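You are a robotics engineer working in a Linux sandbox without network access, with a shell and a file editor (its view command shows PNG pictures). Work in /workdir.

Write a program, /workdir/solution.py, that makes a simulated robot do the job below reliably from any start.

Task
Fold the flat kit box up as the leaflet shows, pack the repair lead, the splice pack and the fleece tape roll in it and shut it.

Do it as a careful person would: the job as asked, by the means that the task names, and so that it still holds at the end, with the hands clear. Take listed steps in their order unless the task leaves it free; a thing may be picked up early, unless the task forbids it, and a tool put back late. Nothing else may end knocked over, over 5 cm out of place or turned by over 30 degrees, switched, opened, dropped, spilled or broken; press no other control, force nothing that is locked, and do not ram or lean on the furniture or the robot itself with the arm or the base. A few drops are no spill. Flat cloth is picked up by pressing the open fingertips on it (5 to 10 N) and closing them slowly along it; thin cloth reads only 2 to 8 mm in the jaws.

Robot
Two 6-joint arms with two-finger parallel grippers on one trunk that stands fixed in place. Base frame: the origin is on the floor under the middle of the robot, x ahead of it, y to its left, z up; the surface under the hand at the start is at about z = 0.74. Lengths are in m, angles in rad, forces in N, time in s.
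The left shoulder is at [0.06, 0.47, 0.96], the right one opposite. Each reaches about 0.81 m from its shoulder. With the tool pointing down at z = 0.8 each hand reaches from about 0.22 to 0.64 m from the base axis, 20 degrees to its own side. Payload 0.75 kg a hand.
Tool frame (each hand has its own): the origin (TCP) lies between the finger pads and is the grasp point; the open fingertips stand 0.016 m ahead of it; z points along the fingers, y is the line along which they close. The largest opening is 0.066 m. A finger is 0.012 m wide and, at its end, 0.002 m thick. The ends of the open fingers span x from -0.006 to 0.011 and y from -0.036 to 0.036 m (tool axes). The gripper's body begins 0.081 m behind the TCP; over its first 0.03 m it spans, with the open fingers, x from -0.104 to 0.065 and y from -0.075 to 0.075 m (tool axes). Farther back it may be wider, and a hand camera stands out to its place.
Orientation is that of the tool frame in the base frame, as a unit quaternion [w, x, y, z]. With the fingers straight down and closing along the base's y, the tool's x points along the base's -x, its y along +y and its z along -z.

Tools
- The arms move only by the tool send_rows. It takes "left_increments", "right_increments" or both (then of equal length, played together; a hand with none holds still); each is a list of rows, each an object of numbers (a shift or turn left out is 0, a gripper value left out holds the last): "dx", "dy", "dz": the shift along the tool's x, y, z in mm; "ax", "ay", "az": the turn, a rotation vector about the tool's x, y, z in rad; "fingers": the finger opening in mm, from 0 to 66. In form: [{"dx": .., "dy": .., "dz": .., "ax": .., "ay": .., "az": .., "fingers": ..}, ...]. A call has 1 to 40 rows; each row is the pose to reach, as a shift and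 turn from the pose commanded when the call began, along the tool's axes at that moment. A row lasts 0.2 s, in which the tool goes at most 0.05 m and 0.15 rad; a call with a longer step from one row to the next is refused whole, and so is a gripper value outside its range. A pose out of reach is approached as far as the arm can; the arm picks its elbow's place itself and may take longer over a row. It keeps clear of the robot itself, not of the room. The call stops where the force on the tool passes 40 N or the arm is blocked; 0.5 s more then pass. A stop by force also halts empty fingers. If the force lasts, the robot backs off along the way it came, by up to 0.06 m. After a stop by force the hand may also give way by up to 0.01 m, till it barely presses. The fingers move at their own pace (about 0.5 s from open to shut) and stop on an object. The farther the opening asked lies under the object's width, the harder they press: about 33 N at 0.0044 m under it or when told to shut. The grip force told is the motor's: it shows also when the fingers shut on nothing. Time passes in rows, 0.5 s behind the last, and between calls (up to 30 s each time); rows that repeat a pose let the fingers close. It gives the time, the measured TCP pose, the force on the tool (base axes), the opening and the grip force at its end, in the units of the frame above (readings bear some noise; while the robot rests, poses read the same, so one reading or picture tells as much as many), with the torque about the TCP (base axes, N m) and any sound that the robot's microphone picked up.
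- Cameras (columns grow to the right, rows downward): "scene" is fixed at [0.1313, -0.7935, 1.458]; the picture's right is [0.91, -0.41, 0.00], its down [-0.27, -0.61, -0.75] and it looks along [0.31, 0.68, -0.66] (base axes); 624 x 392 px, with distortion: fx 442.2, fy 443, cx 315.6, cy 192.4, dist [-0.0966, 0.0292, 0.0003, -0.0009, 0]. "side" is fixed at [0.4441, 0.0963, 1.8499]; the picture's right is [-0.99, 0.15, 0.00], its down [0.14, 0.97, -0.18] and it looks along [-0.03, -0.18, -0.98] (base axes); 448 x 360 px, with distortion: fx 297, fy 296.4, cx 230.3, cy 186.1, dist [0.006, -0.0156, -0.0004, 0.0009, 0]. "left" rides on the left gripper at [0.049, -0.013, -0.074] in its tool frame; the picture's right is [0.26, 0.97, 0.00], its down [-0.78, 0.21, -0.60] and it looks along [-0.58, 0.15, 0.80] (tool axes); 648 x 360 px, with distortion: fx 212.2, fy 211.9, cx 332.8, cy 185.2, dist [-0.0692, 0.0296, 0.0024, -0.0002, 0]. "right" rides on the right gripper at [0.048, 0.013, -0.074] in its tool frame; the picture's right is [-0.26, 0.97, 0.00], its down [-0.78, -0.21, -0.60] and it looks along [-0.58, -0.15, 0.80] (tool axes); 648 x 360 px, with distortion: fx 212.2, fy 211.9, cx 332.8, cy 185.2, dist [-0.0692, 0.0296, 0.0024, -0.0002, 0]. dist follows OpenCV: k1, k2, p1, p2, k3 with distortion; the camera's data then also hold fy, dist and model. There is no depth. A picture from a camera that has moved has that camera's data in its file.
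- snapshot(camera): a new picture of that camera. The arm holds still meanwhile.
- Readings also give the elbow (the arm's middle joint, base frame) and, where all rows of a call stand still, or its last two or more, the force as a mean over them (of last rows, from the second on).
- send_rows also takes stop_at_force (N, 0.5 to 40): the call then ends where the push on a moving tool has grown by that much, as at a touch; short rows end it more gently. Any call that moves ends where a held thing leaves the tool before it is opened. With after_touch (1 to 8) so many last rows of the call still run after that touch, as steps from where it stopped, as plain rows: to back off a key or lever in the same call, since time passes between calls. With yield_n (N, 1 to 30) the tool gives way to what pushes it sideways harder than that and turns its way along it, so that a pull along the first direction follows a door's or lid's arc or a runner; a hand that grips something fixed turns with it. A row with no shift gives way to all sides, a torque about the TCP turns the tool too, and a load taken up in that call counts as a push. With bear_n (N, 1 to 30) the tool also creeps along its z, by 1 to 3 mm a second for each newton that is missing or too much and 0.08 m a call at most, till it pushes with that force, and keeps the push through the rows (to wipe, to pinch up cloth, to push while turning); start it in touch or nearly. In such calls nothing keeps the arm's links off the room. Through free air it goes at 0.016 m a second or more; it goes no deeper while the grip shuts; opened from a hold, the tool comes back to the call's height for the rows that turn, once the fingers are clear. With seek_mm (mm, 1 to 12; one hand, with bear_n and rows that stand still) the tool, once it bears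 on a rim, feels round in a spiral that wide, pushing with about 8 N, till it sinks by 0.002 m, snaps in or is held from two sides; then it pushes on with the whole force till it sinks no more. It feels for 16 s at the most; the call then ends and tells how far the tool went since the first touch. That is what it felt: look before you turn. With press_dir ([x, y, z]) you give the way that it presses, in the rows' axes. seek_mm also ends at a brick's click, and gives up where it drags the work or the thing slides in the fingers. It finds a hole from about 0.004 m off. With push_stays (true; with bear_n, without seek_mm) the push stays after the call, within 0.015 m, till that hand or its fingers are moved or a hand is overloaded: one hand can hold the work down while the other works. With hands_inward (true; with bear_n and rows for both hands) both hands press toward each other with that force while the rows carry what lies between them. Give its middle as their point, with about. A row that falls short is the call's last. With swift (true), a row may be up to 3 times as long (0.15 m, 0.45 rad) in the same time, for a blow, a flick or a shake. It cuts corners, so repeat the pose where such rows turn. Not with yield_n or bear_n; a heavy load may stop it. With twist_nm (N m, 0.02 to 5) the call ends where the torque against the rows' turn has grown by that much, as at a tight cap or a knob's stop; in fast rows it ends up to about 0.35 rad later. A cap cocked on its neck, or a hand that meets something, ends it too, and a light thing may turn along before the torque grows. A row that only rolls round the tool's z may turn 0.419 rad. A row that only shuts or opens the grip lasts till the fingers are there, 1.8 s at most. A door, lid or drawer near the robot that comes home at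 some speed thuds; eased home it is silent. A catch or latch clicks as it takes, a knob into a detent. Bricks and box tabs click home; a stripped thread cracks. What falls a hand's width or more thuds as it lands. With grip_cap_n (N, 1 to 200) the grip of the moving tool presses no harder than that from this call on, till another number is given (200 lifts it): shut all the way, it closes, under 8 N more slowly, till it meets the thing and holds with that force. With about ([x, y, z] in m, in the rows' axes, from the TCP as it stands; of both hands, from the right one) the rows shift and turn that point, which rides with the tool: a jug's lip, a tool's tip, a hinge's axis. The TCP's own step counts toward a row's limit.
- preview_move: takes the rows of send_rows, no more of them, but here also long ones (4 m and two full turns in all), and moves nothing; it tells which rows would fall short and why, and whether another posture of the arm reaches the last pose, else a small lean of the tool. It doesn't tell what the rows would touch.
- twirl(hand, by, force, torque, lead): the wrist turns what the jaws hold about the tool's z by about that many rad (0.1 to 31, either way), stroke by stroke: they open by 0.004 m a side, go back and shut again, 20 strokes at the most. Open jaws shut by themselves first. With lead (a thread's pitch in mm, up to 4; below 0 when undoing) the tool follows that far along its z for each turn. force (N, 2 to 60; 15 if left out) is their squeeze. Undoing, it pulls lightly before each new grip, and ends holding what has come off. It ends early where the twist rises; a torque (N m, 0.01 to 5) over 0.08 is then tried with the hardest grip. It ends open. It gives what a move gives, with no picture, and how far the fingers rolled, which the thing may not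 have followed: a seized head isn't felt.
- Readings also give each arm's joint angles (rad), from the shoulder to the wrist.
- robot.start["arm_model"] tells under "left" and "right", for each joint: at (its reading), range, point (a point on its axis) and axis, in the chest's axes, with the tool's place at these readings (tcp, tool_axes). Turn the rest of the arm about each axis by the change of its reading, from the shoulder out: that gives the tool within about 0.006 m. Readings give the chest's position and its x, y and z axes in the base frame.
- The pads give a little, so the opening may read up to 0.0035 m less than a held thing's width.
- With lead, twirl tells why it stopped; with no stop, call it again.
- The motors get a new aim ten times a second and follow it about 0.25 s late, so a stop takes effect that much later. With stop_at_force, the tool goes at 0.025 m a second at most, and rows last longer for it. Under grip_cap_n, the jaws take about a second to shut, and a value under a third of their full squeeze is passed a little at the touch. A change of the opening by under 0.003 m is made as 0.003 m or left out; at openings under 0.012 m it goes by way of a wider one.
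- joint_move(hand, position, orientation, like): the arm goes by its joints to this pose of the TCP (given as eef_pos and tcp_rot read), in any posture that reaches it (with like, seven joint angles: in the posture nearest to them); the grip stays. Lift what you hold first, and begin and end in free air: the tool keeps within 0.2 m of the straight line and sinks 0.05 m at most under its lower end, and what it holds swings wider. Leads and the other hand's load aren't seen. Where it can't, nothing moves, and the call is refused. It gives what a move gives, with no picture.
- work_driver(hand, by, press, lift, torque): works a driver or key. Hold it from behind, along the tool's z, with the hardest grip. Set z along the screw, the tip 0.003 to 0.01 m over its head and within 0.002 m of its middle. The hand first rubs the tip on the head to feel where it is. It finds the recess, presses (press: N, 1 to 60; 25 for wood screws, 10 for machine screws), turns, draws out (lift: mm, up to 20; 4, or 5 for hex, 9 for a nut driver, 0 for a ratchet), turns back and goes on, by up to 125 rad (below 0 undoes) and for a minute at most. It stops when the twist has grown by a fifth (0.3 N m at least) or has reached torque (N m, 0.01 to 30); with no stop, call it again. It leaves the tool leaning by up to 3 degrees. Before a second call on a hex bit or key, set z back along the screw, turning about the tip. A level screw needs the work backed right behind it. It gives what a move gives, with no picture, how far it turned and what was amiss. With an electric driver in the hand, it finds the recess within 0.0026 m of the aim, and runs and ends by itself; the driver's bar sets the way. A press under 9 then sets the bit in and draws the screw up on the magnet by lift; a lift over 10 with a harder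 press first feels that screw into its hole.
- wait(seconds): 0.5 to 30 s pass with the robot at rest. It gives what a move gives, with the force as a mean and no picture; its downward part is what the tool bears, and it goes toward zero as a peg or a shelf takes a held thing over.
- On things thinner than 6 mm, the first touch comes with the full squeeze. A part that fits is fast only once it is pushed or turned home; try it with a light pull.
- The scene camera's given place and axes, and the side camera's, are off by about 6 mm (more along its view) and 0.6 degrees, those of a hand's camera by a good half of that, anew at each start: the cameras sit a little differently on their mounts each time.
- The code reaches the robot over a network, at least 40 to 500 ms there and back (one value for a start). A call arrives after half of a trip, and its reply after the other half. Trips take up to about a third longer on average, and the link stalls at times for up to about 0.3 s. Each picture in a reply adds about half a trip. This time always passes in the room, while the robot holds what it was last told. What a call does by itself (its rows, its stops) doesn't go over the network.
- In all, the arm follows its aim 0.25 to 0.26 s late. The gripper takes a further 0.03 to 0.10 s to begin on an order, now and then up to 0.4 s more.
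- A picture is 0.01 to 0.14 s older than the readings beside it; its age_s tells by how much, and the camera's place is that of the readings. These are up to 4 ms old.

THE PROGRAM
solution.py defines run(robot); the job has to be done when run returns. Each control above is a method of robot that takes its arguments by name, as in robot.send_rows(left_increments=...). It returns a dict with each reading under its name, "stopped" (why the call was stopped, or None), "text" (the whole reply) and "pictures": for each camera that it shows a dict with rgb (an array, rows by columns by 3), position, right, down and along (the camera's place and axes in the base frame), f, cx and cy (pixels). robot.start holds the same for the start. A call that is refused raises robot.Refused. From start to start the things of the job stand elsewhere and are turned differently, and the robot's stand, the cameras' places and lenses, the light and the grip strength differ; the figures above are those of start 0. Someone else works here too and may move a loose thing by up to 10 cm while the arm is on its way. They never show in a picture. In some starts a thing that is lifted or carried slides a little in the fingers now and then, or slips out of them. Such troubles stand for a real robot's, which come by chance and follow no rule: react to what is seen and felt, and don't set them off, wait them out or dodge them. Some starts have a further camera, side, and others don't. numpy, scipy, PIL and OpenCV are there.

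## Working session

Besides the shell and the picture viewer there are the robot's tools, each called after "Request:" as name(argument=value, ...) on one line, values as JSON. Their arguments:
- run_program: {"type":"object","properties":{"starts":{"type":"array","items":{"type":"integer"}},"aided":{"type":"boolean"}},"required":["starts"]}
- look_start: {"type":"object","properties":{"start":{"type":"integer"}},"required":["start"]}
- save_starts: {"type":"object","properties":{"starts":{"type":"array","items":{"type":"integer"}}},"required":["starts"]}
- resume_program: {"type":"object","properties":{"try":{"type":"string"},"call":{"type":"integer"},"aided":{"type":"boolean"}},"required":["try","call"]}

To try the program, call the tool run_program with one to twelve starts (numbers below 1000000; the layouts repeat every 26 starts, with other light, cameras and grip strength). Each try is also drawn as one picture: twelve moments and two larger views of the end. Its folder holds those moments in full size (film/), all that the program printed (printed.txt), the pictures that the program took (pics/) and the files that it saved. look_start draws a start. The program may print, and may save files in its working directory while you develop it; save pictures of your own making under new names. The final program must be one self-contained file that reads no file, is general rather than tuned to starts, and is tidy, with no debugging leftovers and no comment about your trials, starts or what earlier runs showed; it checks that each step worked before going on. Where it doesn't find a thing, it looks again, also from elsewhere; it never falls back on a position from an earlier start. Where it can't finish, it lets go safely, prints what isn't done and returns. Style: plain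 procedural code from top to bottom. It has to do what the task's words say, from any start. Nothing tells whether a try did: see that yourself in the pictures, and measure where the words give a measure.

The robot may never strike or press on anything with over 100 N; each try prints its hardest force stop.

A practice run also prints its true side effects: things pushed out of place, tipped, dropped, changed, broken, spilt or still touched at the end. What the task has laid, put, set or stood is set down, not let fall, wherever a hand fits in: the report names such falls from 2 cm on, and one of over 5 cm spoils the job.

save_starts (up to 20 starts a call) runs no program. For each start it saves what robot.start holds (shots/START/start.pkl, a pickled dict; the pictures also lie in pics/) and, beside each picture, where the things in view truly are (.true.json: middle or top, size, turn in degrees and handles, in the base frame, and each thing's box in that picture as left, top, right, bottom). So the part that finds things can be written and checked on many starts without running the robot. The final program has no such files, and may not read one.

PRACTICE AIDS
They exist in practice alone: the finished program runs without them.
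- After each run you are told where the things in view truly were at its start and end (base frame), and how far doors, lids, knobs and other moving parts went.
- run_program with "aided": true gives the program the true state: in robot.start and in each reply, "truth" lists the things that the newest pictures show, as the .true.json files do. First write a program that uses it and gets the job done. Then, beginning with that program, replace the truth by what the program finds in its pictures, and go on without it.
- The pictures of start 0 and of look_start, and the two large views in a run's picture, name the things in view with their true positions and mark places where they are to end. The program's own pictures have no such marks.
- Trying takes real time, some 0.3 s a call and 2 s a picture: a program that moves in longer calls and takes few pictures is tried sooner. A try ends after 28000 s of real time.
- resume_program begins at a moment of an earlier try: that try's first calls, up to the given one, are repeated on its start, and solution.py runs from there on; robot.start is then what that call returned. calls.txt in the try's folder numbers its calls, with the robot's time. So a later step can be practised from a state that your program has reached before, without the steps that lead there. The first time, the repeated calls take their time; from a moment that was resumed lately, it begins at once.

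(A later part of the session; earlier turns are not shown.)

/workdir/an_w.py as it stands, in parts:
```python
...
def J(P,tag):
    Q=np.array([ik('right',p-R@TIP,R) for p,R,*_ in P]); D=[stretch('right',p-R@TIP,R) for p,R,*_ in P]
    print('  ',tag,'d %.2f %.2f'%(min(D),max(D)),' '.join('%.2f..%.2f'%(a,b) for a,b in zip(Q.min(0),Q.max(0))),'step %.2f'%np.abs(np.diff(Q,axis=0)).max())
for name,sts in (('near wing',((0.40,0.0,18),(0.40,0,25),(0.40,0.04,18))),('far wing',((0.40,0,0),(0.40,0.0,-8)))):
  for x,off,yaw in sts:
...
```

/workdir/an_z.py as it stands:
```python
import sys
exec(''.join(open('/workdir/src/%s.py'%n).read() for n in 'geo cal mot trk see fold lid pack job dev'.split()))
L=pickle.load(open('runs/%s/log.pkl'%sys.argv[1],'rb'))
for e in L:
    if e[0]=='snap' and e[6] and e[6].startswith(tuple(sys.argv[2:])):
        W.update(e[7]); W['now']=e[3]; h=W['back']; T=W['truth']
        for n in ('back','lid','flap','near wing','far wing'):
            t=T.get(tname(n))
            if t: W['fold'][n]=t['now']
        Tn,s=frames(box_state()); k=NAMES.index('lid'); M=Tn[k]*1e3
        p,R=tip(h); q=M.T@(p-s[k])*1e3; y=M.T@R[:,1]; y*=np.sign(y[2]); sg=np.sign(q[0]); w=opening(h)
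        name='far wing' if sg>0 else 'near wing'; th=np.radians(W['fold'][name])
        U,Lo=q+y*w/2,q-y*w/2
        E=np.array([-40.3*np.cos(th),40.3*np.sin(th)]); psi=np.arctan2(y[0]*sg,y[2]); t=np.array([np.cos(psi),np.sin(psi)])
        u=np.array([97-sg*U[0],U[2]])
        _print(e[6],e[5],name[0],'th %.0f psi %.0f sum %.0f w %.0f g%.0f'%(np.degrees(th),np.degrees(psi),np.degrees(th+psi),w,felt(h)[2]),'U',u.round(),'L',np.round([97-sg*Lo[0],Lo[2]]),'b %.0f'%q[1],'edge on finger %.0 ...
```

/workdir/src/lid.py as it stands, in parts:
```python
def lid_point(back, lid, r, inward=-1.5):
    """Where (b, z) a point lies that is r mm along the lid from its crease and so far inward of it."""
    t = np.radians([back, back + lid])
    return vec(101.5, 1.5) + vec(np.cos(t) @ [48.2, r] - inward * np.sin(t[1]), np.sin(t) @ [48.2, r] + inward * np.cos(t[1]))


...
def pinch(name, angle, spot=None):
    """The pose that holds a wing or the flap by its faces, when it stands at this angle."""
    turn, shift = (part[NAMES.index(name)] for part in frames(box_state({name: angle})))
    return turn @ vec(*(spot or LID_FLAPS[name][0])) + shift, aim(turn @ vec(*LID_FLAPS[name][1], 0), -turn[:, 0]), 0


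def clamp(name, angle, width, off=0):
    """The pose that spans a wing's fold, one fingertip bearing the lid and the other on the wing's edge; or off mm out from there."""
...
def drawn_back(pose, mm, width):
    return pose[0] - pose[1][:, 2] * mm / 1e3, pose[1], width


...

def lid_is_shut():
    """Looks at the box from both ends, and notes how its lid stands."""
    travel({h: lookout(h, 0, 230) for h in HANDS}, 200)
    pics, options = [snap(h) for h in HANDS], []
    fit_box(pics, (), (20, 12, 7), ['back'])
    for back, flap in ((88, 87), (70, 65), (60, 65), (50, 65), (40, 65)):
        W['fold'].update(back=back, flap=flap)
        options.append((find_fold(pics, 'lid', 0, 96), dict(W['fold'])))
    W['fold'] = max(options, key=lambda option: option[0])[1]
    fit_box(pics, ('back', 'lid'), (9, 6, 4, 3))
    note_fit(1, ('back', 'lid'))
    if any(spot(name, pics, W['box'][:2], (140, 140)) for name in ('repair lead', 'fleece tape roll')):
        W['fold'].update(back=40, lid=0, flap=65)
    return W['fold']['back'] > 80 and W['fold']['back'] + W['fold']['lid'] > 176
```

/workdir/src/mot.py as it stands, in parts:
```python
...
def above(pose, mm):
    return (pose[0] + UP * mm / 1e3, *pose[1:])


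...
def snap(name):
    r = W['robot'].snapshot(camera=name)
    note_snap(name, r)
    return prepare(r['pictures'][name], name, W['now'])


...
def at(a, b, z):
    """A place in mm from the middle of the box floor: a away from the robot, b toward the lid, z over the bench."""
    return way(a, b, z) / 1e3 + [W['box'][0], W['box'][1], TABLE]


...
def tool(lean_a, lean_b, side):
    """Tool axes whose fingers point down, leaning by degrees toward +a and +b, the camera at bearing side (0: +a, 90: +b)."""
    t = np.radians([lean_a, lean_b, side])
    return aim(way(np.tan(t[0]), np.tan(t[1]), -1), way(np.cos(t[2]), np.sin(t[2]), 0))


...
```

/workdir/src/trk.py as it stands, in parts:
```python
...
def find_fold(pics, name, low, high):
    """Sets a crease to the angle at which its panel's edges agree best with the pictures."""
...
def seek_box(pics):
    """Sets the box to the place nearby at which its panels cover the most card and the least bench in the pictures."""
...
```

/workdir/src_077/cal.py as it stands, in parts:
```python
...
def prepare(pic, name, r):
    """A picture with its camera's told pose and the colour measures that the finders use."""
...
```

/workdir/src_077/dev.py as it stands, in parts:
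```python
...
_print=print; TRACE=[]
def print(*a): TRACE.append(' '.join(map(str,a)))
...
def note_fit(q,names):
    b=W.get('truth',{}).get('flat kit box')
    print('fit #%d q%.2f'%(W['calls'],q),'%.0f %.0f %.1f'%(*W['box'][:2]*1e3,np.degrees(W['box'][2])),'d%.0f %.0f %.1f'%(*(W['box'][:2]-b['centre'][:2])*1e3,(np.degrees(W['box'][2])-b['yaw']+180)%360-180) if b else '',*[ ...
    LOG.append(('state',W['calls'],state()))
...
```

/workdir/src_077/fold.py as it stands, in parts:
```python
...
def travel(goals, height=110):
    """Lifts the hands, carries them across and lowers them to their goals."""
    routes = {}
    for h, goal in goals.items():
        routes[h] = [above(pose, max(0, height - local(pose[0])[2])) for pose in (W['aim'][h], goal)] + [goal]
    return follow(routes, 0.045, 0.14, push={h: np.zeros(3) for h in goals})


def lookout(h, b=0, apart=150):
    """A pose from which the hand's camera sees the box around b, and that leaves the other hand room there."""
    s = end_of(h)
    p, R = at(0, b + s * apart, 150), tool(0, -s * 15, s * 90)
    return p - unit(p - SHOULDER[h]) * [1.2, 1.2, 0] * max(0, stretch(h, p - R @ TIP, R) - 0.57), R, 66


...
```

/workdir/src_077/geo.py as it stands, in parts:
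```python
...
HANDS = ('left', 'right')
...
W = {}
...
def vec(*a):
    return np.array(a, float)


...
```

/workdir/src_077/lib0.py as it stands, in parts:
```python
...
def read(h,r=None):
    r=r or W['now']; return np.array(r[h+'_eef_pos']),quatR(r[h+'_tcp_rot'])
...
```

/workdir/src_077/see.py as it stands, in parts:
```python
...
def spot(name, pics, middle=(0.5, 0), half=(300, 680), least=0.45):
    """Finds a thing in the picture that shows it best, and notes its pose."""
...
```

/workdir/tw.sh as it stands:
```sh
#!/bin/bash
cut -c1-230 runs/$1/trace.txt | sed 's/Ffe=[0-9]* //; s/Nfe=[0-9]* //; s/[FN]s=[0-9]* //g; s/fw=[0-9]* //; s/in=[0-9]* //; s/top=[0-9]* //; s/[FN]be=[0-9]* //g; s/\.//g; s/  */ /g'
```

```bash
cd /workdir && ./tw.sh 089_start107 | tail -n +8 | cut -c1-150 | sed 's/ l\[[^]]*\]\[[^]]*\] w[0-9]*//'; python3 an_z.py 089_start107 in crimp
```

```text
 resync [ 0 0 13 0 0 0] #370 w617 g0 F21
pinch #372 r[127 271 124][-5 -2 -1] w2 bw=36 flap=1 lid=-1 |397 0 743 180 t1
swing #374 r[ 75 260 142][13 -4 -6] w2 Flw=138 bw=37 flap=-6 lid=-4 |397 0 743 180 t1
free #378 r[106 307 213][ 1 -2 -8] w30 Flw=81 bw=35 flap=-1 lid=-2 |396 -1 741 180 t0
fit #380 q067 400 2 1797 d4 3 -03 ba 34/35 fawi 81/81
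in #384 r[ 83 256 129][15 0 -8] w66 Flw=81 bw=36 flap=-1 lid=-2 |396 -1 741 180 t0
in #386 r[ 82 255 130][5 0 0] w60 Flw=84 bw=37 flap=-1 lid=-3 |396 -1 741 180 t0
crimp 96 #388 r[ 77 254 134][ 4 -1 -10] w51 Flw=101 bw=37 flap=-1 lid=-3 |397 -1 743 -180 t1
crimp 116 #390 r[ 74 255 130][ 0 -1 -8] w40 Flw=122 bw=37 flap=-1 lid=-2 |398 -1 742 -179 t0
crimp 136 #392 r[ 69 257 127][17 -1 -8] w20 Flw=157 bw=38 flap=-1 lid=-2 |397 -1 742 -179 t0
crimp 156 #396 r[ 65 261 122][ 9 -1 0] w18 Flw=157 bw=37 flap=-1 lid=-2 |396 0 741 180 t0
crimp full #398 r[ 65 261 121][ 4 -2 -2] w18 Flw=157 bw=37 flap=-1 lid=-2 |396 0 741 180 t0
free #402 r[108 334 157][-17 -3 3] w64 Flw=94 bw=37 flap=-1 lid=-2 |396 0 741 180 t0
fit #404 q070 398 -0 1795 d2 -0 -05 ba 37/37 fawi 96/94
fit #409 q071 400 -1 1980 d2 0 -00 ba 36/36
pinch #413 r[-128 272 123][ 8 4 -3] w2 bw=37 flap=-1 lid=-2 |398 -1 742 -162 t0
swing #415 r[-71 262 140][-15 -5 0] w2 Flw=94 Nlw=138 flap=-8 lid=-3 |399 -2 742 -161 t0
free #419 r[-102 304 216][ 1 -2 -8] w30 Nlw=81 bw=36 flap=-2 lid=-1 |398 -1 741 -162 t0
fit #421 q074 400 -2 1981 d2 -1 01 ba 36/36 newi 85/81
in #425 r[-77 253 148][-2 0 -9] w66 Flw=94 Nlw=81 flap=-1 lid=-1 |398 -1 741 -162 t0
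in #427 r[-75 253 149][ 3 0 -1] w62 Flw=94 Nlw=84 flap=-1 lid=-2 |398 -1 742 -162 t0
crimp 99 #429 r[-74 254 147][10 5 -2] w55 Flw=94 Nlw=99 flap=-1 lid=-2 |397 -2 742 -162 t0
crimp 118 #431 r[-69 254 146][10 5 -1] w44 Flw=94 Nlw=118 flap=-1 lid=-2 |397 -2 741 -162 t0
crimp 137 #433 r[-64 256 143][-7 -1 0] w30 Flw=94 Nlw=141 bw=40 flap=-1 lid=-2 |397 -2 742 -162 t0
crimp 156 #437 r[-61 259 137][-7 0 6] w18 Flw=94 Nlw=160 bw=40 flap=-1 lid=-2 |397 -1 741 -162 t0
crimp full #439 r[-61 260 137][-8 -2 5] w18 Flw=94 Nlw=160 bw=40 flap=-1 lid=-2 |397 -1 741 -162 t0
free #443 r[-103 330 168][ 0 -2 -10] w64 Nlw=96 bw=37 flap=-1 lid=-2 |397 -1 741 -162 t0
fit #445 q075 399 -1 1980 d2 0 00 ba 36/37 newi 97/96
fit #450 q071 401 1 1801 d2 1 01 ba 35/36
pinch #454 r[ -1 311 146][-11 -2 0] w2 Flw=94 Nlw=96 lid=-2 |399 0 742 -180 t0
swing #456 r[ -0 291 148][-12 15 4] w2 Flw=94 Nlw=96 flap=104 |399 0 741 -180 t0
free #460 r[ 0 292 235][ 0 0 -8] w30 Flw=94 Nlw=96 flap=59 |399 0 741 -180 t0
fit #462 q083 402 1 1803 d3 1 03 ba 36/35 fl 55/59
end #464 r[ -4 320 284][ 2 -3 -7] w66 Nlw=96 bw=35 flap=59 |399 0 742 -180 t0
in 384 f th 81 psi 43 sum 124 w 66 g0 U [-8. 42.] L [37. -6.] b 301 edge on finger -0 M 0.13 q6 0.16
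in 386 f th 84 psi 42 sum 126 w 60 g10 U [-5. 39.] L [35. -5.] b 301 edge on finger 1 M 0.37 q6 0.14
crimp 96 388 f th 101 psi 32 sum 133 w 51 g10 U [ 7. 44.] L [34.  1.] b 302 edge on finger -1 M 0.32 q6 0.03
crimp 116 390 f th 122 psi 21 sum 143 w 40 g8 U [16. 35.] L [30. -2.] b 301 edge on finger 5 M 0.19 q6 -0.13
crimp 136 392 f th 157 psi 10 sum 167 w 20 g3 U [26. 17.] L [30. -2.] b 302 edge on finger 11 M -0.06 q6 -0.29
crimp 156 396 f th 157 psi 10 sum 168 w 18 g3 U [30. 14.] L [34. -3.] b 301 edge on finger 7 M -0.10 q6 -0.30
crimp full 398 f th 157 psi 10 sum 167 w 18 g3 U [31. 14.] L [34. -3.] b 301 edge on finger 6 M -0.07 q6 -0.30
in 425 n th 81 psi 41 sum 122 w 66 g0 U [-1. 57.] L [42.  7.] b 310 edge on finger -15 M -0.20 q6 -1.70
in 427 n th 84 psi 40 sum 124 w 62 g10 U [ 2. 57.] L [42.  9.] b 310 edge on finger -15 M 0.46 q6 -1.67
crimp 99 429 n th 99 psi 32 sum 130 w 55 g7 U [ 9. 56.] L [38.  8.] b 309 edge on finger -11 M 0.12 q6 -1.54
crimp 118 431 n th 118 psi 20 sum 138 w 44 g9 U [21. 52.] L [36. 11.] b 309 edge on finger -8 M 0.17 q6 -1.32
crimp 137 433 n th 141 psi 9 sum 150 w 30 g8 U [31. 28.] L [36. -2.] b 310 edge on finger -0 M 0.42 q6 -1.10
crimp 156 437 n th 160 psi 10 sum 170 w 18 g2 U [35. 16.] L [38. -2.] b 310 edge on finger 2 M 0.02 q6 -1.14
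crimp full 439 n th 160 psi 10 sum 169 w 18 g3 U [35. 15.] L [38. -3.] b 310 edge on finger 3 M 0.02 q6 -1.14
```

```bash
cd /workdir && cp src/lid.py src/lid_089.py && sed -n 140,270p src/pack.py
```

```text
def holding(h, name):
    return abs(opening(h) - THINGS[name][1]) < 6


def in_box(name, margin=0):
    a, b, _ = local(footprint(name, W['things'][name])).T
    return np.abs(a).max() < 98 - margin and -93 + margin < b.min() and b.max() < 101 - margin


def grip_pose(name):
    h, p, out, _ = approach(W['things'][name])
    boxed, yaw = in_box(name, -20), W['things'][name][2]
    if name == 'fleece tape roll':
        yaw = W['box'][2] + np.pi / 2 if boxed else homeward(out)
    wanted = np.arctan2(*way(0, end_of(h), 0)[1::-1]) if boxed else np.pi - SIGN[h] * 0.6
    p = p + UP * (0.005 + CARD * boxed)
    return p, leaning(h, p, wanted + (yaw - wanted + np.pi / 2) % np.pi - np.pi / 2), 66


def crowded(name):
    """Whether the box's raised parts leave the hand no room to take a thing from the bench."""
    p, R, _ = grip_pose(name)
    edges = in_room(box_state(), EDGE_POINTS, EDGE_OWNERS)
    x, y, z = ((edges[edges[:, 2] > TABLE + 0.015] - p) @ R).T * 1e3
    fingers = (np.abs(x) < 35) & (np.abs(y) < 55)
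    body = (z < -60) & ((np.abs(x) < 40) & (np.abs(y) < 88) | (np.abs(x + 27) < 100) & (np.abs(y) < 45))
    return not in_box(name, -20) and (fingers | body).any()


def pick(name):
    """Takes a thing up by its sides, or else draws it into reach; gives the hand that holds it, or None."""
    h, p, _, distance = approach(W['things'][name])
    if distance > 0.6 and not in_box(name, -20):
        drag(name)
        return None
    first = grip_pose(name)
    follow({h: [above(first, 75), above(first, 50)]}, 0.04, 0.14)
    correct(h)
    if spot(name, [snap(h)], p[:2], (20, 20)) and np.linalg.norm(W['things'][name][:2] - p[:2]) < 0.012:
        grip = grip_pose(name)
        if land({h: grip}, (36, 25)) and miss_by(h)[2] < 0.007:
            follow({h: [(*grip[:2], 0)] * 5}, grip_cap_n=20)
            note('grip ' + name, h)
            W['load'], W['grip height'] = name, local(tip(h)[0])[2] - 3 * in_box(name, -20)
            if holding(h, name) and move(h, grip[0] + UP * 0.025, step=0.01) and holding(h, name):
                return h
            W['load'] = None
    let_go(h, 66)
    return None


def put(h, name, pose, floor=0):
    """Carries what the hand holds to a pose and sets it down there, or else where it was."""
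    places = [(pose, floor)] * 3 + [(vec(*W['things'][name][:2], np.arctan2(*W['aim'][h][1][1::-1, 0])), 3 * in_box(name, -20))] * 2
    for place, height in places:
        p = vec(place[0], place[1], TABLE + (height + np.clip(W['grip height'], 3, 9) - 1) / 1e3)
        goal = (p, leaning(h, p, place[2]), 0)
        if go(h, above(goal, 70), 80) or not holding(h, name):
            break
    carried = holding(h, name)
    if carried:
        correct(h)
        land({h: goal}, (45, 25, 10))
    W['things'][name], W['load'] = place if carried else vec(*tip(h)[0][:2], 0), None
    note('put ' + name, h)
    follow({h: [(W['aim'][h][0], None, THINGS[name][1] + 14)] * 3})
    rise([h], 75)


def set_aside(name):
    h = pick(name) if inspect(name) else None
    if h:
        pose = free_spot(name, False)
        put(h, name, vec(pose[0], pose[1], np.pi + pose[2] * SIGN[h]))
        inspect(name)


def clear_way(far_too):
    """Sets aside the things that lie in the way, and draws near those that are out of reach."""
    for attempt in range(15):
        distances = {name: approach(pose)[3] for name, pose in W['things'].items()}
        names = [name for name, pose in W['things'].items()
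                 if (off_blank(name, pose) < 15 and distances[name] <= 0.6) or (far_too and distances[name] > 0.575)]
        if not names:
            return True
        set_aside(min(names, key=distances.get))
    return False


def slot(name, h):
    """The pose in the box that is meant for a thing: the lead along the near side, each of the others toward its own end."""
    a, b = (-42, 4) if name == 'repair lead' else (40, W['ends'][name] * (47 if name == 'fleece tape roll' else 37) + 4)
    return vec(*at(a, b, 0)[:2], np.arctan2(*way(0, end_of(h), 0)[1::-1]))


def packed(name):
    return name in W['things'] and in_box(name, 6)


def check_box(h, last):
    """Looks into the box from the hand's end, and notes where the last thing put and those at that end lie."""
    go(h, (at(0, end_of(h) * 60, 140), tool(0, 0, end_of(h) * 90), 66))
    learn_lag(h)
    look([h])
    pic = snap(h)
    for name, pose in list(W['things'].items()):
        if name == last or in_box(name, -20) and local(approach(pose)[1])[1] * end_of(h) > -15:
            if not spot(name, [pic], pose[:2], (60, 60), 0.4):
                del W['things'][name]


def shift_box(offset):
    """Slides the open box to a station by its front wall."""
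    h = W['front']
    step_aside(other(h))
    for attempt in range(4):
        travel({h: lookout(h)})
        look([h], {'back': (0, 80), 'lid': (-6, 50)})
        if stands_at(station(offset)):
            return True
        if grip_front(h):
            carry_box(h, station(offset))
        let_go(h, 36)
    return False
```

```bash
cd /workdir && for r in 084 085; do ./tw.sh ${r}_start107 | cut -c1-170 | tail -32; echo; done
```

```text
fit #463 q075 400 -0 1799 d2 1 -01 ba 33/31? li -4/-1
 front #469 w85 g27 F10
60 #473 r[ 9 29 184][-10 9 1] w49 l[ 1 -99 13][-5 -4 6] w8 Flw=97 Nlw=77 bw=91 flap=60 lid=29 |398 -1 742 -180 t1
stop #475 r[ 8 27 183][-7 7 3] w49 l[ -3 -102 45][1 1 4] w0 Flw=97 Nlw=77 bw=91 flap=60 lid=30 |398 -5 744 179 t1
lid 38 #477 r[ 8 16 168][-8 8 3] w49 Flw=97 Nlw=77 bw=91 flap=60 lid=38 |398 -4 741 179 t0
lid 44 #479 r[ 10 9 158][-10 11 7] w49 Flw=97 Nlw=76 bw=91 flap=60 lid=42 |399 -3 741 179 t0
lid 50 #481 r[ 15 4 158][-10 18 16] w49 Flw=97 Nlw=74 bw=91 flap=60 lid=42 |404 1 741 179 t0
lid 56 #483 r[ 21 1 157][-12 24 23] w49 Flw=97 Nlw=74 bw=91 flap=60 lid=42 |410 4 741 180 t0
 call 484 stopped in row 2 (right hand): force at 40 N 
lid 62 #485 r[ 26 -1 159][ 7 -6 2] w49 Flw=97 Nlw=74 bw=91 flap=60 lid=41 |415 7 741 -179 t0
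 call 486 stopped in row 9 (right hand): force at 40 N 
lid 68 #487 r[ 28 -1 157][ 3 -3 1] w49 Flw=97 Nlw=74 bw=91 flap=60 lid=42 |417 9 741 -179 t0
on #490 l[ -2 -90 89][1 1 5] w60 Flw=97 Nlw=74 bw=91 flap=111 lid=42 |417 6 741 -177 t0
stop #493 r[ 9 107 38][-10 7 5] w60 Nlw=74 bw=89 flap=82 lid=38 |417 10 741 -178 t0
tuck #495 l[ -2 -72 99][-11 -12 1] w43 Nlw=74 bw=85 flap=79 lid=37 |415 9 741 -178 t0
tuck #497 l[ -4 -74 90][11 11 -5] w40 Flw=97 Nlw=74 bw=62 lid=23 |415 27 742 179 t0
tuck #499 l[ -6 -69 90][12 9 -5] w37 Flw=97 Nlw=74 bw=62 lid=23 |415 28 741 179 t0
tuck #501 l[ -8 -65 88][1 1 4] w34 Flw=97 Nlw=74 bw=62 lid=23 |415 28 741 179 t0
tuck #503 l[ -7 -67 81][0 0 5] w31 Flw=97 Nlw=74 bw=62 lid=23 |415 28 741 179 t0
tuck #505 l[ -6 -60 79][-10 -7 3] w28 Flw=97 Nlw=74 bw=62 lid=24 |415 28 741 179 t0
tuck #507 l[ -6 -62 72][-10 -10 3] w25 Flw=97 Nlw=74 bw=62 lid=24 |415 28 741 179 t0
off #509 l[ -4 -86 69][-11 -12 2] w60 Flw=97 Nlw=74 bw=62 lid=24 |415 28 741 179 t0
home #511 l[ -8 -88 46][-10 -9 7] w60 Flw=97 Nlw=74 bw=62 lid=24 |415 30 741 179 t0
free #515 l[ -6 -87 125][-1 0 -7] w60 Flw=97 Nlw=74 bw=50 flap=65 lid=21 |415 37 741 179 t0
fit #518 q100 414 -1 1798 d-1 -41 08 ba 87/43 li 89/20
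 spot #518 repair 014 [550 102] 344 d [ 191 -358] z750 t0
 spot #518 fleece 011 [516 104] 0 d [ 75 523] z749 t0
True

fit #421 q075 400 1 1800 d2 1 00 ba 30/29? li -2/-2
 front #427 w85 g26 F10
60 #431 r[ 7 30 181][-8 8 1] w49 l[ 1 -99 14][-3 -4 6] w8 Flw=84 Nlw=87 bw=91 flap=60 lid=29 |398 1 742 -180 t0
stop #433 r[ 6 28 181][-7 7 2] w49 l[ 1 -103 45][1 0 3] w0 Flw=84 Nlw=87 bw=91 flap=60 lid=30 |399 -3 743 179 t1
lid 38 #435 r[ 6 16 165][-9 9 3] w49 Flw=84 Nlw=87 bw=91 flap=60 lid=38 |399 -2 741 179 t0
lid 44 #437 r[ 7 9 157][-10 11 9] w49 Flw=83 Nlw=87 bw=91 flap=60 lid=41 |401 0 741 179 t0
lid 50 #439 r[ 12 5 156][-11 17 16] w50 Flw=79 Nlw=87 bw=91 flap=60 lid=42 |404 3 741 179 t0
lid 56 #441 r[ 18 1 156][-12 23 23] w50 Flw=78 Nlw=87 bw=91 flap=60 lid=42 |410 6 741 179 t0
 call 442 stopped in row 2 (right hand): force at 40 N 
lid 62 #443 r[ 21 -0 156][ 6 -6 1] w49 Flw=78 Nlw=87 bw=91 flap=60 lid=41 |413 9 741 -180 t0
 call 444 stopped in row 9 (right hand): force at 40 N 
lid 68 #445 r[ 24 -3 156][ 4 -2 2] w49 Flw=77 Nlw=87 bw=91 flap=60 lid=41 |417 12 741 -179 t0
on #448 l[ 2 -88 92][ 0 -1 6] w61 Flw=77 Nlw=87 bw=90 flap=119 lid=42 |419 9 741 -179 t0
stop #451 r[ 5 106 38][-8 6 6] w60 Nlw=87 bw=89 flap=80 lid=37 |418 11 741 -180 t0
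tuck #453 l[ -2 -70 100][-11 -12 2] w43 Nlw=87 bw=85 flap=80 lid=36 |415 9 741 -179 t0
tuck #455 l[ -2 -72 93][12 11 -5] w40 Flw=77 Nlw=87 bw=62 lid=23 |414 29 741 179 t0
tuck #457 l[ -3 -66 92][12 9 -7] w36 Flw=77 Nlw=87 bw=62 lid=23 |414 29 741 179 t0
tuck #459 l[ -6 -62 91][2 1 4] w33 Flw=77 Nlw=87 bw=62 lid=23 |414 29 741 179 t0
tuck #461 l[ -5 -65 83][0 0 4] w33 Nlw=87 bw=62 lid=23 |414 29 741 179 t0
tuck #463 l[ -4 -57 81][-10 -9 4] w30 Nlw=87 bw=62 lid=23 |414 29 741 179 t0
tuck #465 l[ -7 -58 73][-11 -9 2] w27 Nlw=87 bw=62 lid=23 |414 29 741 179 t0
off #467 l[ -4 -84 70][-11 -12 1] w60 Nlw=87 bw=62 lid=23 |414 29 741 179 t0
home #469 l[ -6 -87 46][-10 -9 5] w60 Nlw=87 bw=62 lid=23 |414 30 741 179 t0
free #473 l[ -6 -84 123][ 0 1 -8] w60 Flw=77 Nlw=87 bw=51 flap=67 lid=21 |414 37 741 179 t0
fit #476 q100 415 1 1811 d1 -39 21 ba 87/43 li 89/20
 spot #476 repair 013 [535 71] 118 d [ 176 -389] z750 t0
 spot #476 fleece 012 [523 103] 0 d [ 82 522] z749 t0
True
```

```bash
cd /workdir && grep -l "^lid 50" runs/*/trace.txt | tr '\n' ' '; echo; for f in $(grep -l "^lid 50" runs/0[67]*/trace.txt | tail -16); do grep -h "^lid \(44\|50\|56\|68\)" $f | sed 's/ w[0-9].*//; s/#[0-9]* //; s/\.//g; s/  */ /g' | tr '\n' ' '; echo; done; python3 - <<'E'
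exec(''.join(open('/workdir/src/%s.py'%n).read() for n in 'geo cal mot trk see fold lid'.split()))
print([lid_point(90,l,180-l).round() for l in (44,50,56,62,68)])
E
```

```text
runs/055_start0/trace.txt runs/056_start10/trace.txt runs/056_start17/trace.txt runs/056_start21/trace.txt runs/062_start1/trace.txt runs/062_start2/trace.txt runs/062_start4/trace.txt runs/062_start6/trace.txt runs/062_start8/trace.txt runs/062_start9/trace.txt runs/063_start8/trace.txt runs/064_start4/trace.txt runs/065_start8/trace.txt runs/066_start4/trace.txt runs/067_start11/trace.txt runs/067_start12/trace.txt runs/067_start14/trace.txt runs/067_start15/trace.txt runs/067_start16/trace.txt runs/067_start18/trace.txt runs/067_start19/trace.txt runs/067_start22/trace.txt runs/069_start104/trace.txt runs/069_start107/trace.txt runs/069_start109/trace.txt runs/069_start110/trace.txt runs/069_start111/trace.txt runs/069_start112/trace.txt runs/070_start107/trace.txt runs/071_start110/trace.txt runs/073_start110/trace.txt runs/084_start107/trace.txt runs/085_start107/trace.txt 
lid 44 r[ 2 7 153][-12 10 2] lid 50 r[ 2 1 138][-11 11 4] lid 56 r[ 0 -2 124][-11 11 4] lid 68 r[ 0 -4 96][-12 11 4] 
lid 44 r[ 6 10 149][-10 9 2] lid 50 r[ 5 4 135][-10 9 4] lid 56 r[ 5 1 121][-9 9 4] lid 68 r[ 5 -1 93][-10 9 5] 
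lid 44 r[ 2 10 152][-11 8 3] lid 50 r[ 2 6 137][-10 10 3] lid 56 r[ 2 2 124][-10 10 3] lid 68 r[ 2 1 95][-11 11 4] 
lid 44 r[ 2 8 151][-10 10 3] lid 50 r[ 2 3 137][-10 11 2] lid 56 r[ 2 -1 123][-10 9 4] lid 68 r[ 3 -4 95][-10 9 4] 
lid 44 r[ 5 9 155][-11 10 2] lid 50 r[ 5 4 139][-11 11 4] lid 56 r[ 5 1 125][-11 12 3] lid 68 r[ 5 -2 98][-11 12 4] 
lid 44 r[ 3 10 155][-11 9 3] lid 50 r[ 3 4 140][-10 9 3] lid 56 r[ 3 1 127][-10 10 3] lid 68 r[ 4 -2 99][-5 5 4] 
lid 44 r[ 2 8 146][-12 10 4] lid 50 r[ 3 4 133][-11 10 3] lid 56 r[ 3 0 119][-11 10 3] lid 68 r[ 2 -2 92][-10 10 4] 
lid 44 r[ 3 10 151][-9 8 2] lid 50 r[ 3 3 137][-10 8 4] lid 56 r[ 3 1 122][-9 9 4] lid 68 r[ 3 -1 94][-9 9 6] 
lid 44 r[ -1 9 147][-9 10 4] lid 50 r[ -1 4 132][-9 8 4] lid 56 r[ -2 -0 120][-9 9 4] lid 68 r[-2 -0 91][-10 8 5] 
lid 44 r[ 3 7 153][-10 11 3] lid 50 r[ 3 2 140][-11 11 3] lid 56 r[ 3 -3 125][-10 12 3] lid 68 r[ 3 -5 98][-11 10 4] 
lid 44 r[ 5 9 146][-11 10 3] lid 50 r[ 4 4 132][-11 10 2] lid 56 r[ 4 1 117][-11 10 4] lid 68 r[ 4 0 90][-11 10 3] 
lid 44 r[ 2 9 150][-11 10 2] lid 50 r[ 1 3 135][-11 11 3] lid 56 r[ 2 -1 122][-10 11 3] lid 68 r[ 2 -2 94][-11 10 5] 
lid 44 l[ 9 9 155][-11 10 3] lid 50 l[ 9 6 141][-11 11 3] lid 56 l[ 9 1 128][-12 10 3] lid 68 l[ 9 -1 101][-11 10 4] 
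lid 44 r[ -2 7 151][-9 9 3] lid 50 r[ -2 1 138][-9 9 3] lid 56 r[ -2 -3 125][-9 10 4] lid 68 r[-2 -4 97][-9 9 5] 
lid 44 r[ -1 6 149][-12 10 3] lid 50 r[ -2 2 134][-11 11 3] lid 56 r[ -2 -2 121][-10 11 3] lid 68 r[-3 -4 94][-12 11 4] 
lid 44 r[ 4 6 153][-12 10 3] lid 50 r[ 3 0 139][-10 12 3] lid 56 r[ 2 -3 125][-11 11 3] lid 68 r[ 3 -6 99][-11 10 3] 
[array([  8., 149.]), array([  3., 134.]), array([ -0., 120.]), array([ -2., 106.]), array([-2., 93.])]
```

```bash
cd /workdir && cat > an_q.py <<'E'
import sys,glob
exec(''.join(open('/workdir/src/%s.py'%n).read() for n in 'geo cal mot trk see fold lid pack job dev'.split()))
for d in sys.argv[1:]:
    L=pickle.load(open(d+'/log.pkl','rb'))
    tr=open(d+'/trace.txt').read()
    for c in re.findall(r'fit #(\d+) q1.00',tr):
        c=int(c); S=[e for e in L if e[0]=='snap' and e[5] in (c-1,c)]
        W.update(S[-1][7]); W['now']=S[-1][3]
        pics=[prepare(e[2],e[1],e[3]) for e in S]
        it=iter(pics); snap=lambda h: next(it); travel=lambda *a: None
        TRACE.clear(); _fit=fit_box; Q=[]
        def fit_box(*a,**k): Q.append(_fit(*a,**k)); return Q[-1]
        t=time.time(); r=lid_is_shut(); fit_box=_fit
        _print(d[5:],c,r,np.round(Q,2),[l for l in TRACE if l.startswith('fit')][-1][5:],'%.1fs'%(time.time()-t))
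E
python3 an_q.py $(grep -l "q1.00" runs/06[5-9]*/trace.txt runs/07*/trace.txt runs/08*/trace.txt | xargs -n1 dirname)
```

```text
073_start110 970 True [0.4 0.8] 970 q1.00 405 5 180.3 d2 -2 -0.7 ba 88/88 li 90/94 4.2s
084_start107 518 True [0.02 0.3 ] 518 q1.00 414 -1 179.8 d-1 -41 0.8 ba 87/43 li 89/20 4.0s
085_start107 476 True [0.04 0.35] 476 q1.00 415 1 181.1 d1 -39 2.1 ba 87/43 li 89/20 4.2s
```

```bash
cd /workdir && python3 - <<'E'
s=open('src/lid.py').read()
a=s.index('def lid_is_shut')
s=s[:a]+'''def fit_lid(pics):
    """Finds how the lid stands; gives the fit's quality, the box's pose and its creases."""
    options = []
    fit_box(pics, (), (20, 12, 7), ['back'])
    for back, flap in ((88, 87), (70, 65), (60, 65), (50, 65), (40, 65)):
        W['fold'].update(back=back, flap=flap)
        options.append((find_fold(pics, 'lid', 0, 96), dict(W['fold'])))
    W['fold'] = max(options, key=lambda option: option[0])[1]
    return fit_box(pics, ('back', 'lid'), (9, 6, 4, 3)), W['box'], dict(W['fold'])


def lid_is_shut():
    """Looks at the box from both ends, and notes how its lid stands."""
    travel({h: lookout(h, 0, 230) for h in HANDS}, 200)
    pics = [snap(h) for h in HANDS]
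    fits = [fit_lid(pics)]
    for back, lid, flap in ((88, 92, 87), (45, 20, 65)) if fits[0][0] < 0.55 else ():
        W['fold'].update(back=back, lid=lid, flap=flap)
        seek_box(pics)
        fits.append(fit_lid(pics))
    quality, W['box'], W['fold'] = max(fits, key=lambda fit: fit[0])
    note_fit(1, ('back', 'lid'))
    if any(spot(name, pics, W['box'][:2], (140, 140)) for name in ('repair lead', 'fleece tape roll')):
        W['fold'].update(back=40, lid=0, flap=65)
    return quality > 0.4 and W['fold']['back'] > 80 and W['fold']['back'] + W['fold']['lid'] > 176
'''
open('src/lid.py','w').write(s)
s=open('an_q.py').read()
s=s.replace("W['now']=S[-1][3]\n","W['now']=S[-1][3]; W['box']=W['box']+eval(os.environ.get('D','0'))\n").replace("import sys,glob","import sys,glob,os")
open('an_q.py','w').write(s)
E
python3 an_q.py runs/073_start110 runs/084_start107 runs/085_start107;  D='vec(0.03,0.05,0.1)' python3 an_q.py runs/073_start110 runs/084_start107
```

```text
073_start110 970 True [0.4 0.8] 970 q1.00 405 5 180.3 d2 -2 -0.7 ba 88/88 li 90/94 4.0s
084_start107 518 False [0.02 0.3  0.29 0.54 0.26 0.54] 518 q1.00 416 41 178.9 d1 1 -0.1 ba 40/43 li 24/20 13.3s
085_start107 476 False [0.04 0.35 0.3  0.56 0.27 0.56] 476 q1.00 417 41 179.5 d3 1 0.5 ba 39/43 li 25/20 13.4s
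073_start110 970 True [0.15 0.8 ] 970 q1.00 405 5 180.4 d2 -2 -0.6 ba 88/88 li 90/94 3.8s
084_start107 518 False [0.28 0.54 0.29 0.54 0.26 0.54] 518 q1.00 417 41 178.9 d2 1 -0.1 ba 40/43 li 24/20 13.2s
```

```bash
cd /workdir && python3 - <<'E'
s=open('an_w.py').read()
a=s.index("for name,sts in")
s=s[:a]+'''for name,yaw in (('near wing',18),('far wing',0)):
    W['box']=vec(0.4,0,np.pi+np.radians(yaw))
    for b1,l1 in ((25,-1),(35,-1),(43,20),(50,22)):
      W['fold'].update(back=b1,lid=l1); print(name,b1,l1); steep=max(b1+l1-35,0)
      p=pinch(name,0); J([drawn_back(p,m,0) for m in (80,45,0)]+[pinch(name,a) for a in np.linspace(0,140,16)],'pinch')
      p=clamp(name,81,66,26); J([above(drawn_back(p,80,0),20)]+[drawn_back(p,m,0) for m in (45,0)]+[clamp(name,a,0) for a in np.linspace(81,156,16)],'crimp')
      J([(at(0,320-4*steep,280+steep),tool(0,6+steep/4,90))]*2,'view ')
'''
open('an_w.py','w').write(s)
E
python3 an_w.py; python3 -c "
import pickle;print(pickle.load(open('shots/0/start.pkl','rb'))['arm_model']['right']['range'])"
```

```text
dict_keys(['at', 'range', 'point', 'axis', 'slides', 'tcp', 'tool_axes'])
near wing 25 -1
   pinch d 0.31 0.46 -0.38..0.07 0.33..0.66 1.62..2.27 0.77..1.32 1.09..1.53 -1.32..1.73 step 0.24
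   crimp d 0.36 0.38 -0.32..-0.05 0.56..0.70 1.98..2.06 1.14..1.38 1.28..1.60 -1.99..-1.32 step 0.12
   view  d 0.55 0.55 0.42..0.42 0.40..0.40 1.10..1.10 -0.10..-0.10 1.65..1.65 -1.48..-1.48 step 0.00
near wing 35 -1
   pinch d 0.29 0.46 -0.28..0.18 0.15..0.52 1.64..2.33 0.67..1.28 0.96..1.47 -1.16..1.92 step 0.25
   crimp d 0.35 0.36 -0.25..0.05 0.37..0.48 2.06..2.13 1.11..1.34 1.12..1.48 -1.87..-1.18 step 0.12
   view  d 0.55 0.55 0.42..0.42 0.40..0.40 1.10..1.10 -0.10..-0.10 1.65..1.65 -1.48..-1.48 step 0.00
near wing 43 20
   pinch d 0.31 0.49 0.33..0.65 -0.31..0.38 1.48..2.26 0.14..0.65 0.68..1.48 -0.23..2.54 step 0.30
   crimp d 0.35 0.37 0.18..0.47 -0.11..0.09 2.03..2.13 0.69..0.93 0.72..1.15 -1.25..-0.39 step 0.16
   view  d 0.59 0.59 0.69..0.69 0.58..0.58 0.72..0.72 -0.22..-0.22 1.92..1.92 -1.26..-1.26 step 0.00
near wing 50 22
   pinch d 0.34 0.51 0.60..0.81 -0.31..0.42 1.35..2.16 -0.06..0.27 0.70..1.57 0.22..2.72 step 0.28
   crimp d 0.36 0.39 0.39..0.63 -0.15..0.08 1.93..2.06 0.35..0.67 0.73..1.10 -0.92..-0.02 step 0.17
   view  d 0.60 0.60 0.77..0.77 0.77..0.77 0.35..0.35 -0.28..-0.28 2.12..2.12 -1.25..-1.25 step 0.00
far wing 25 -1
   pinch d 0.36 0.57 -0.14..0.08 0.41..1.07 0.88..2.07 0.90..1.41 0.89..1.84 -3.08..2.94 step 6.02
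   crimp d 0.48 0.52 -0.19..0.00 0.81..0.97 1.27..1.52 1.09..1.25 1.57..1.78 -0.52..0.07 step 0.09
   view  d 0.47 0.47 0.48..0.48 0.08..0.08 1.56..1.56 -0.09..-0.09 1.55..1.55 -1.09..-1.09 step 0.00
far wing 35 -1
   pinch d 0.37 0.57 -0.07..0.20 0.29..0.93 0.89..2.03 0.73..1.15 0.74..1.80 -3.00..-0.25 step 0.28
   crimp d 0.48 0.51 -0.13..0.08 0.68..0.80 1.32..1.53 1.00..1.16 1.49..1.70 -0.33..0.23 step 0.09
   view  d 0.47 0.47 0.48..0.48 0.08..0.08 1.56..1.56 -0.09..-0.09 1.55..1.55 -1.09..-1.09 step 0.00
far wing 43 20
   pinch d 0.46 0.62 0.23..0.57 0.28..1.03 0.20..1.63 0.08..0.60 0.88..2.08 -1.87..0.40 step 0.30
   crimp d 0.52 0.55 0.16..0.36 0.58..0.62 1.06..1.30 0.59..0.74 1.37..1.65 0.34..0.84 step 0.14
   view  d 0.55 0.55 0.75..0.75 0.37..0.37 1.06..1.06 -0.17..-0.17 1.86..1.86 -0.86..-0.86 step 0.00
far wing 50 22
   pinch d 0.50 0.65 0.34..0.68 0.38..1.10 0.20..1.42 -0.09..0.47 1.08..2.12 -1.70..0.50 step 0.30
   crimp d 0.54 0.58 0.28..0.46 0.63..0.68 0.80..1.12 0.46..0.59 1.44..1.75 0.55..1.07 step 0.20
   view  d 0.58 0.58 0.81..0.81 0.53..0.53 0.79..0.79 -0.20..-0.20 2.01..2.01 -0.83..-0.83 step 0.00
[[-3.05433, 3.05433], [-1.81514, 1.22173], [0.0, 0.0], [0.03491, 3.10669], [-3.05433, 3.05433], [-1.8326, 2.19911], [-3.05433, 3.05433]]
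```

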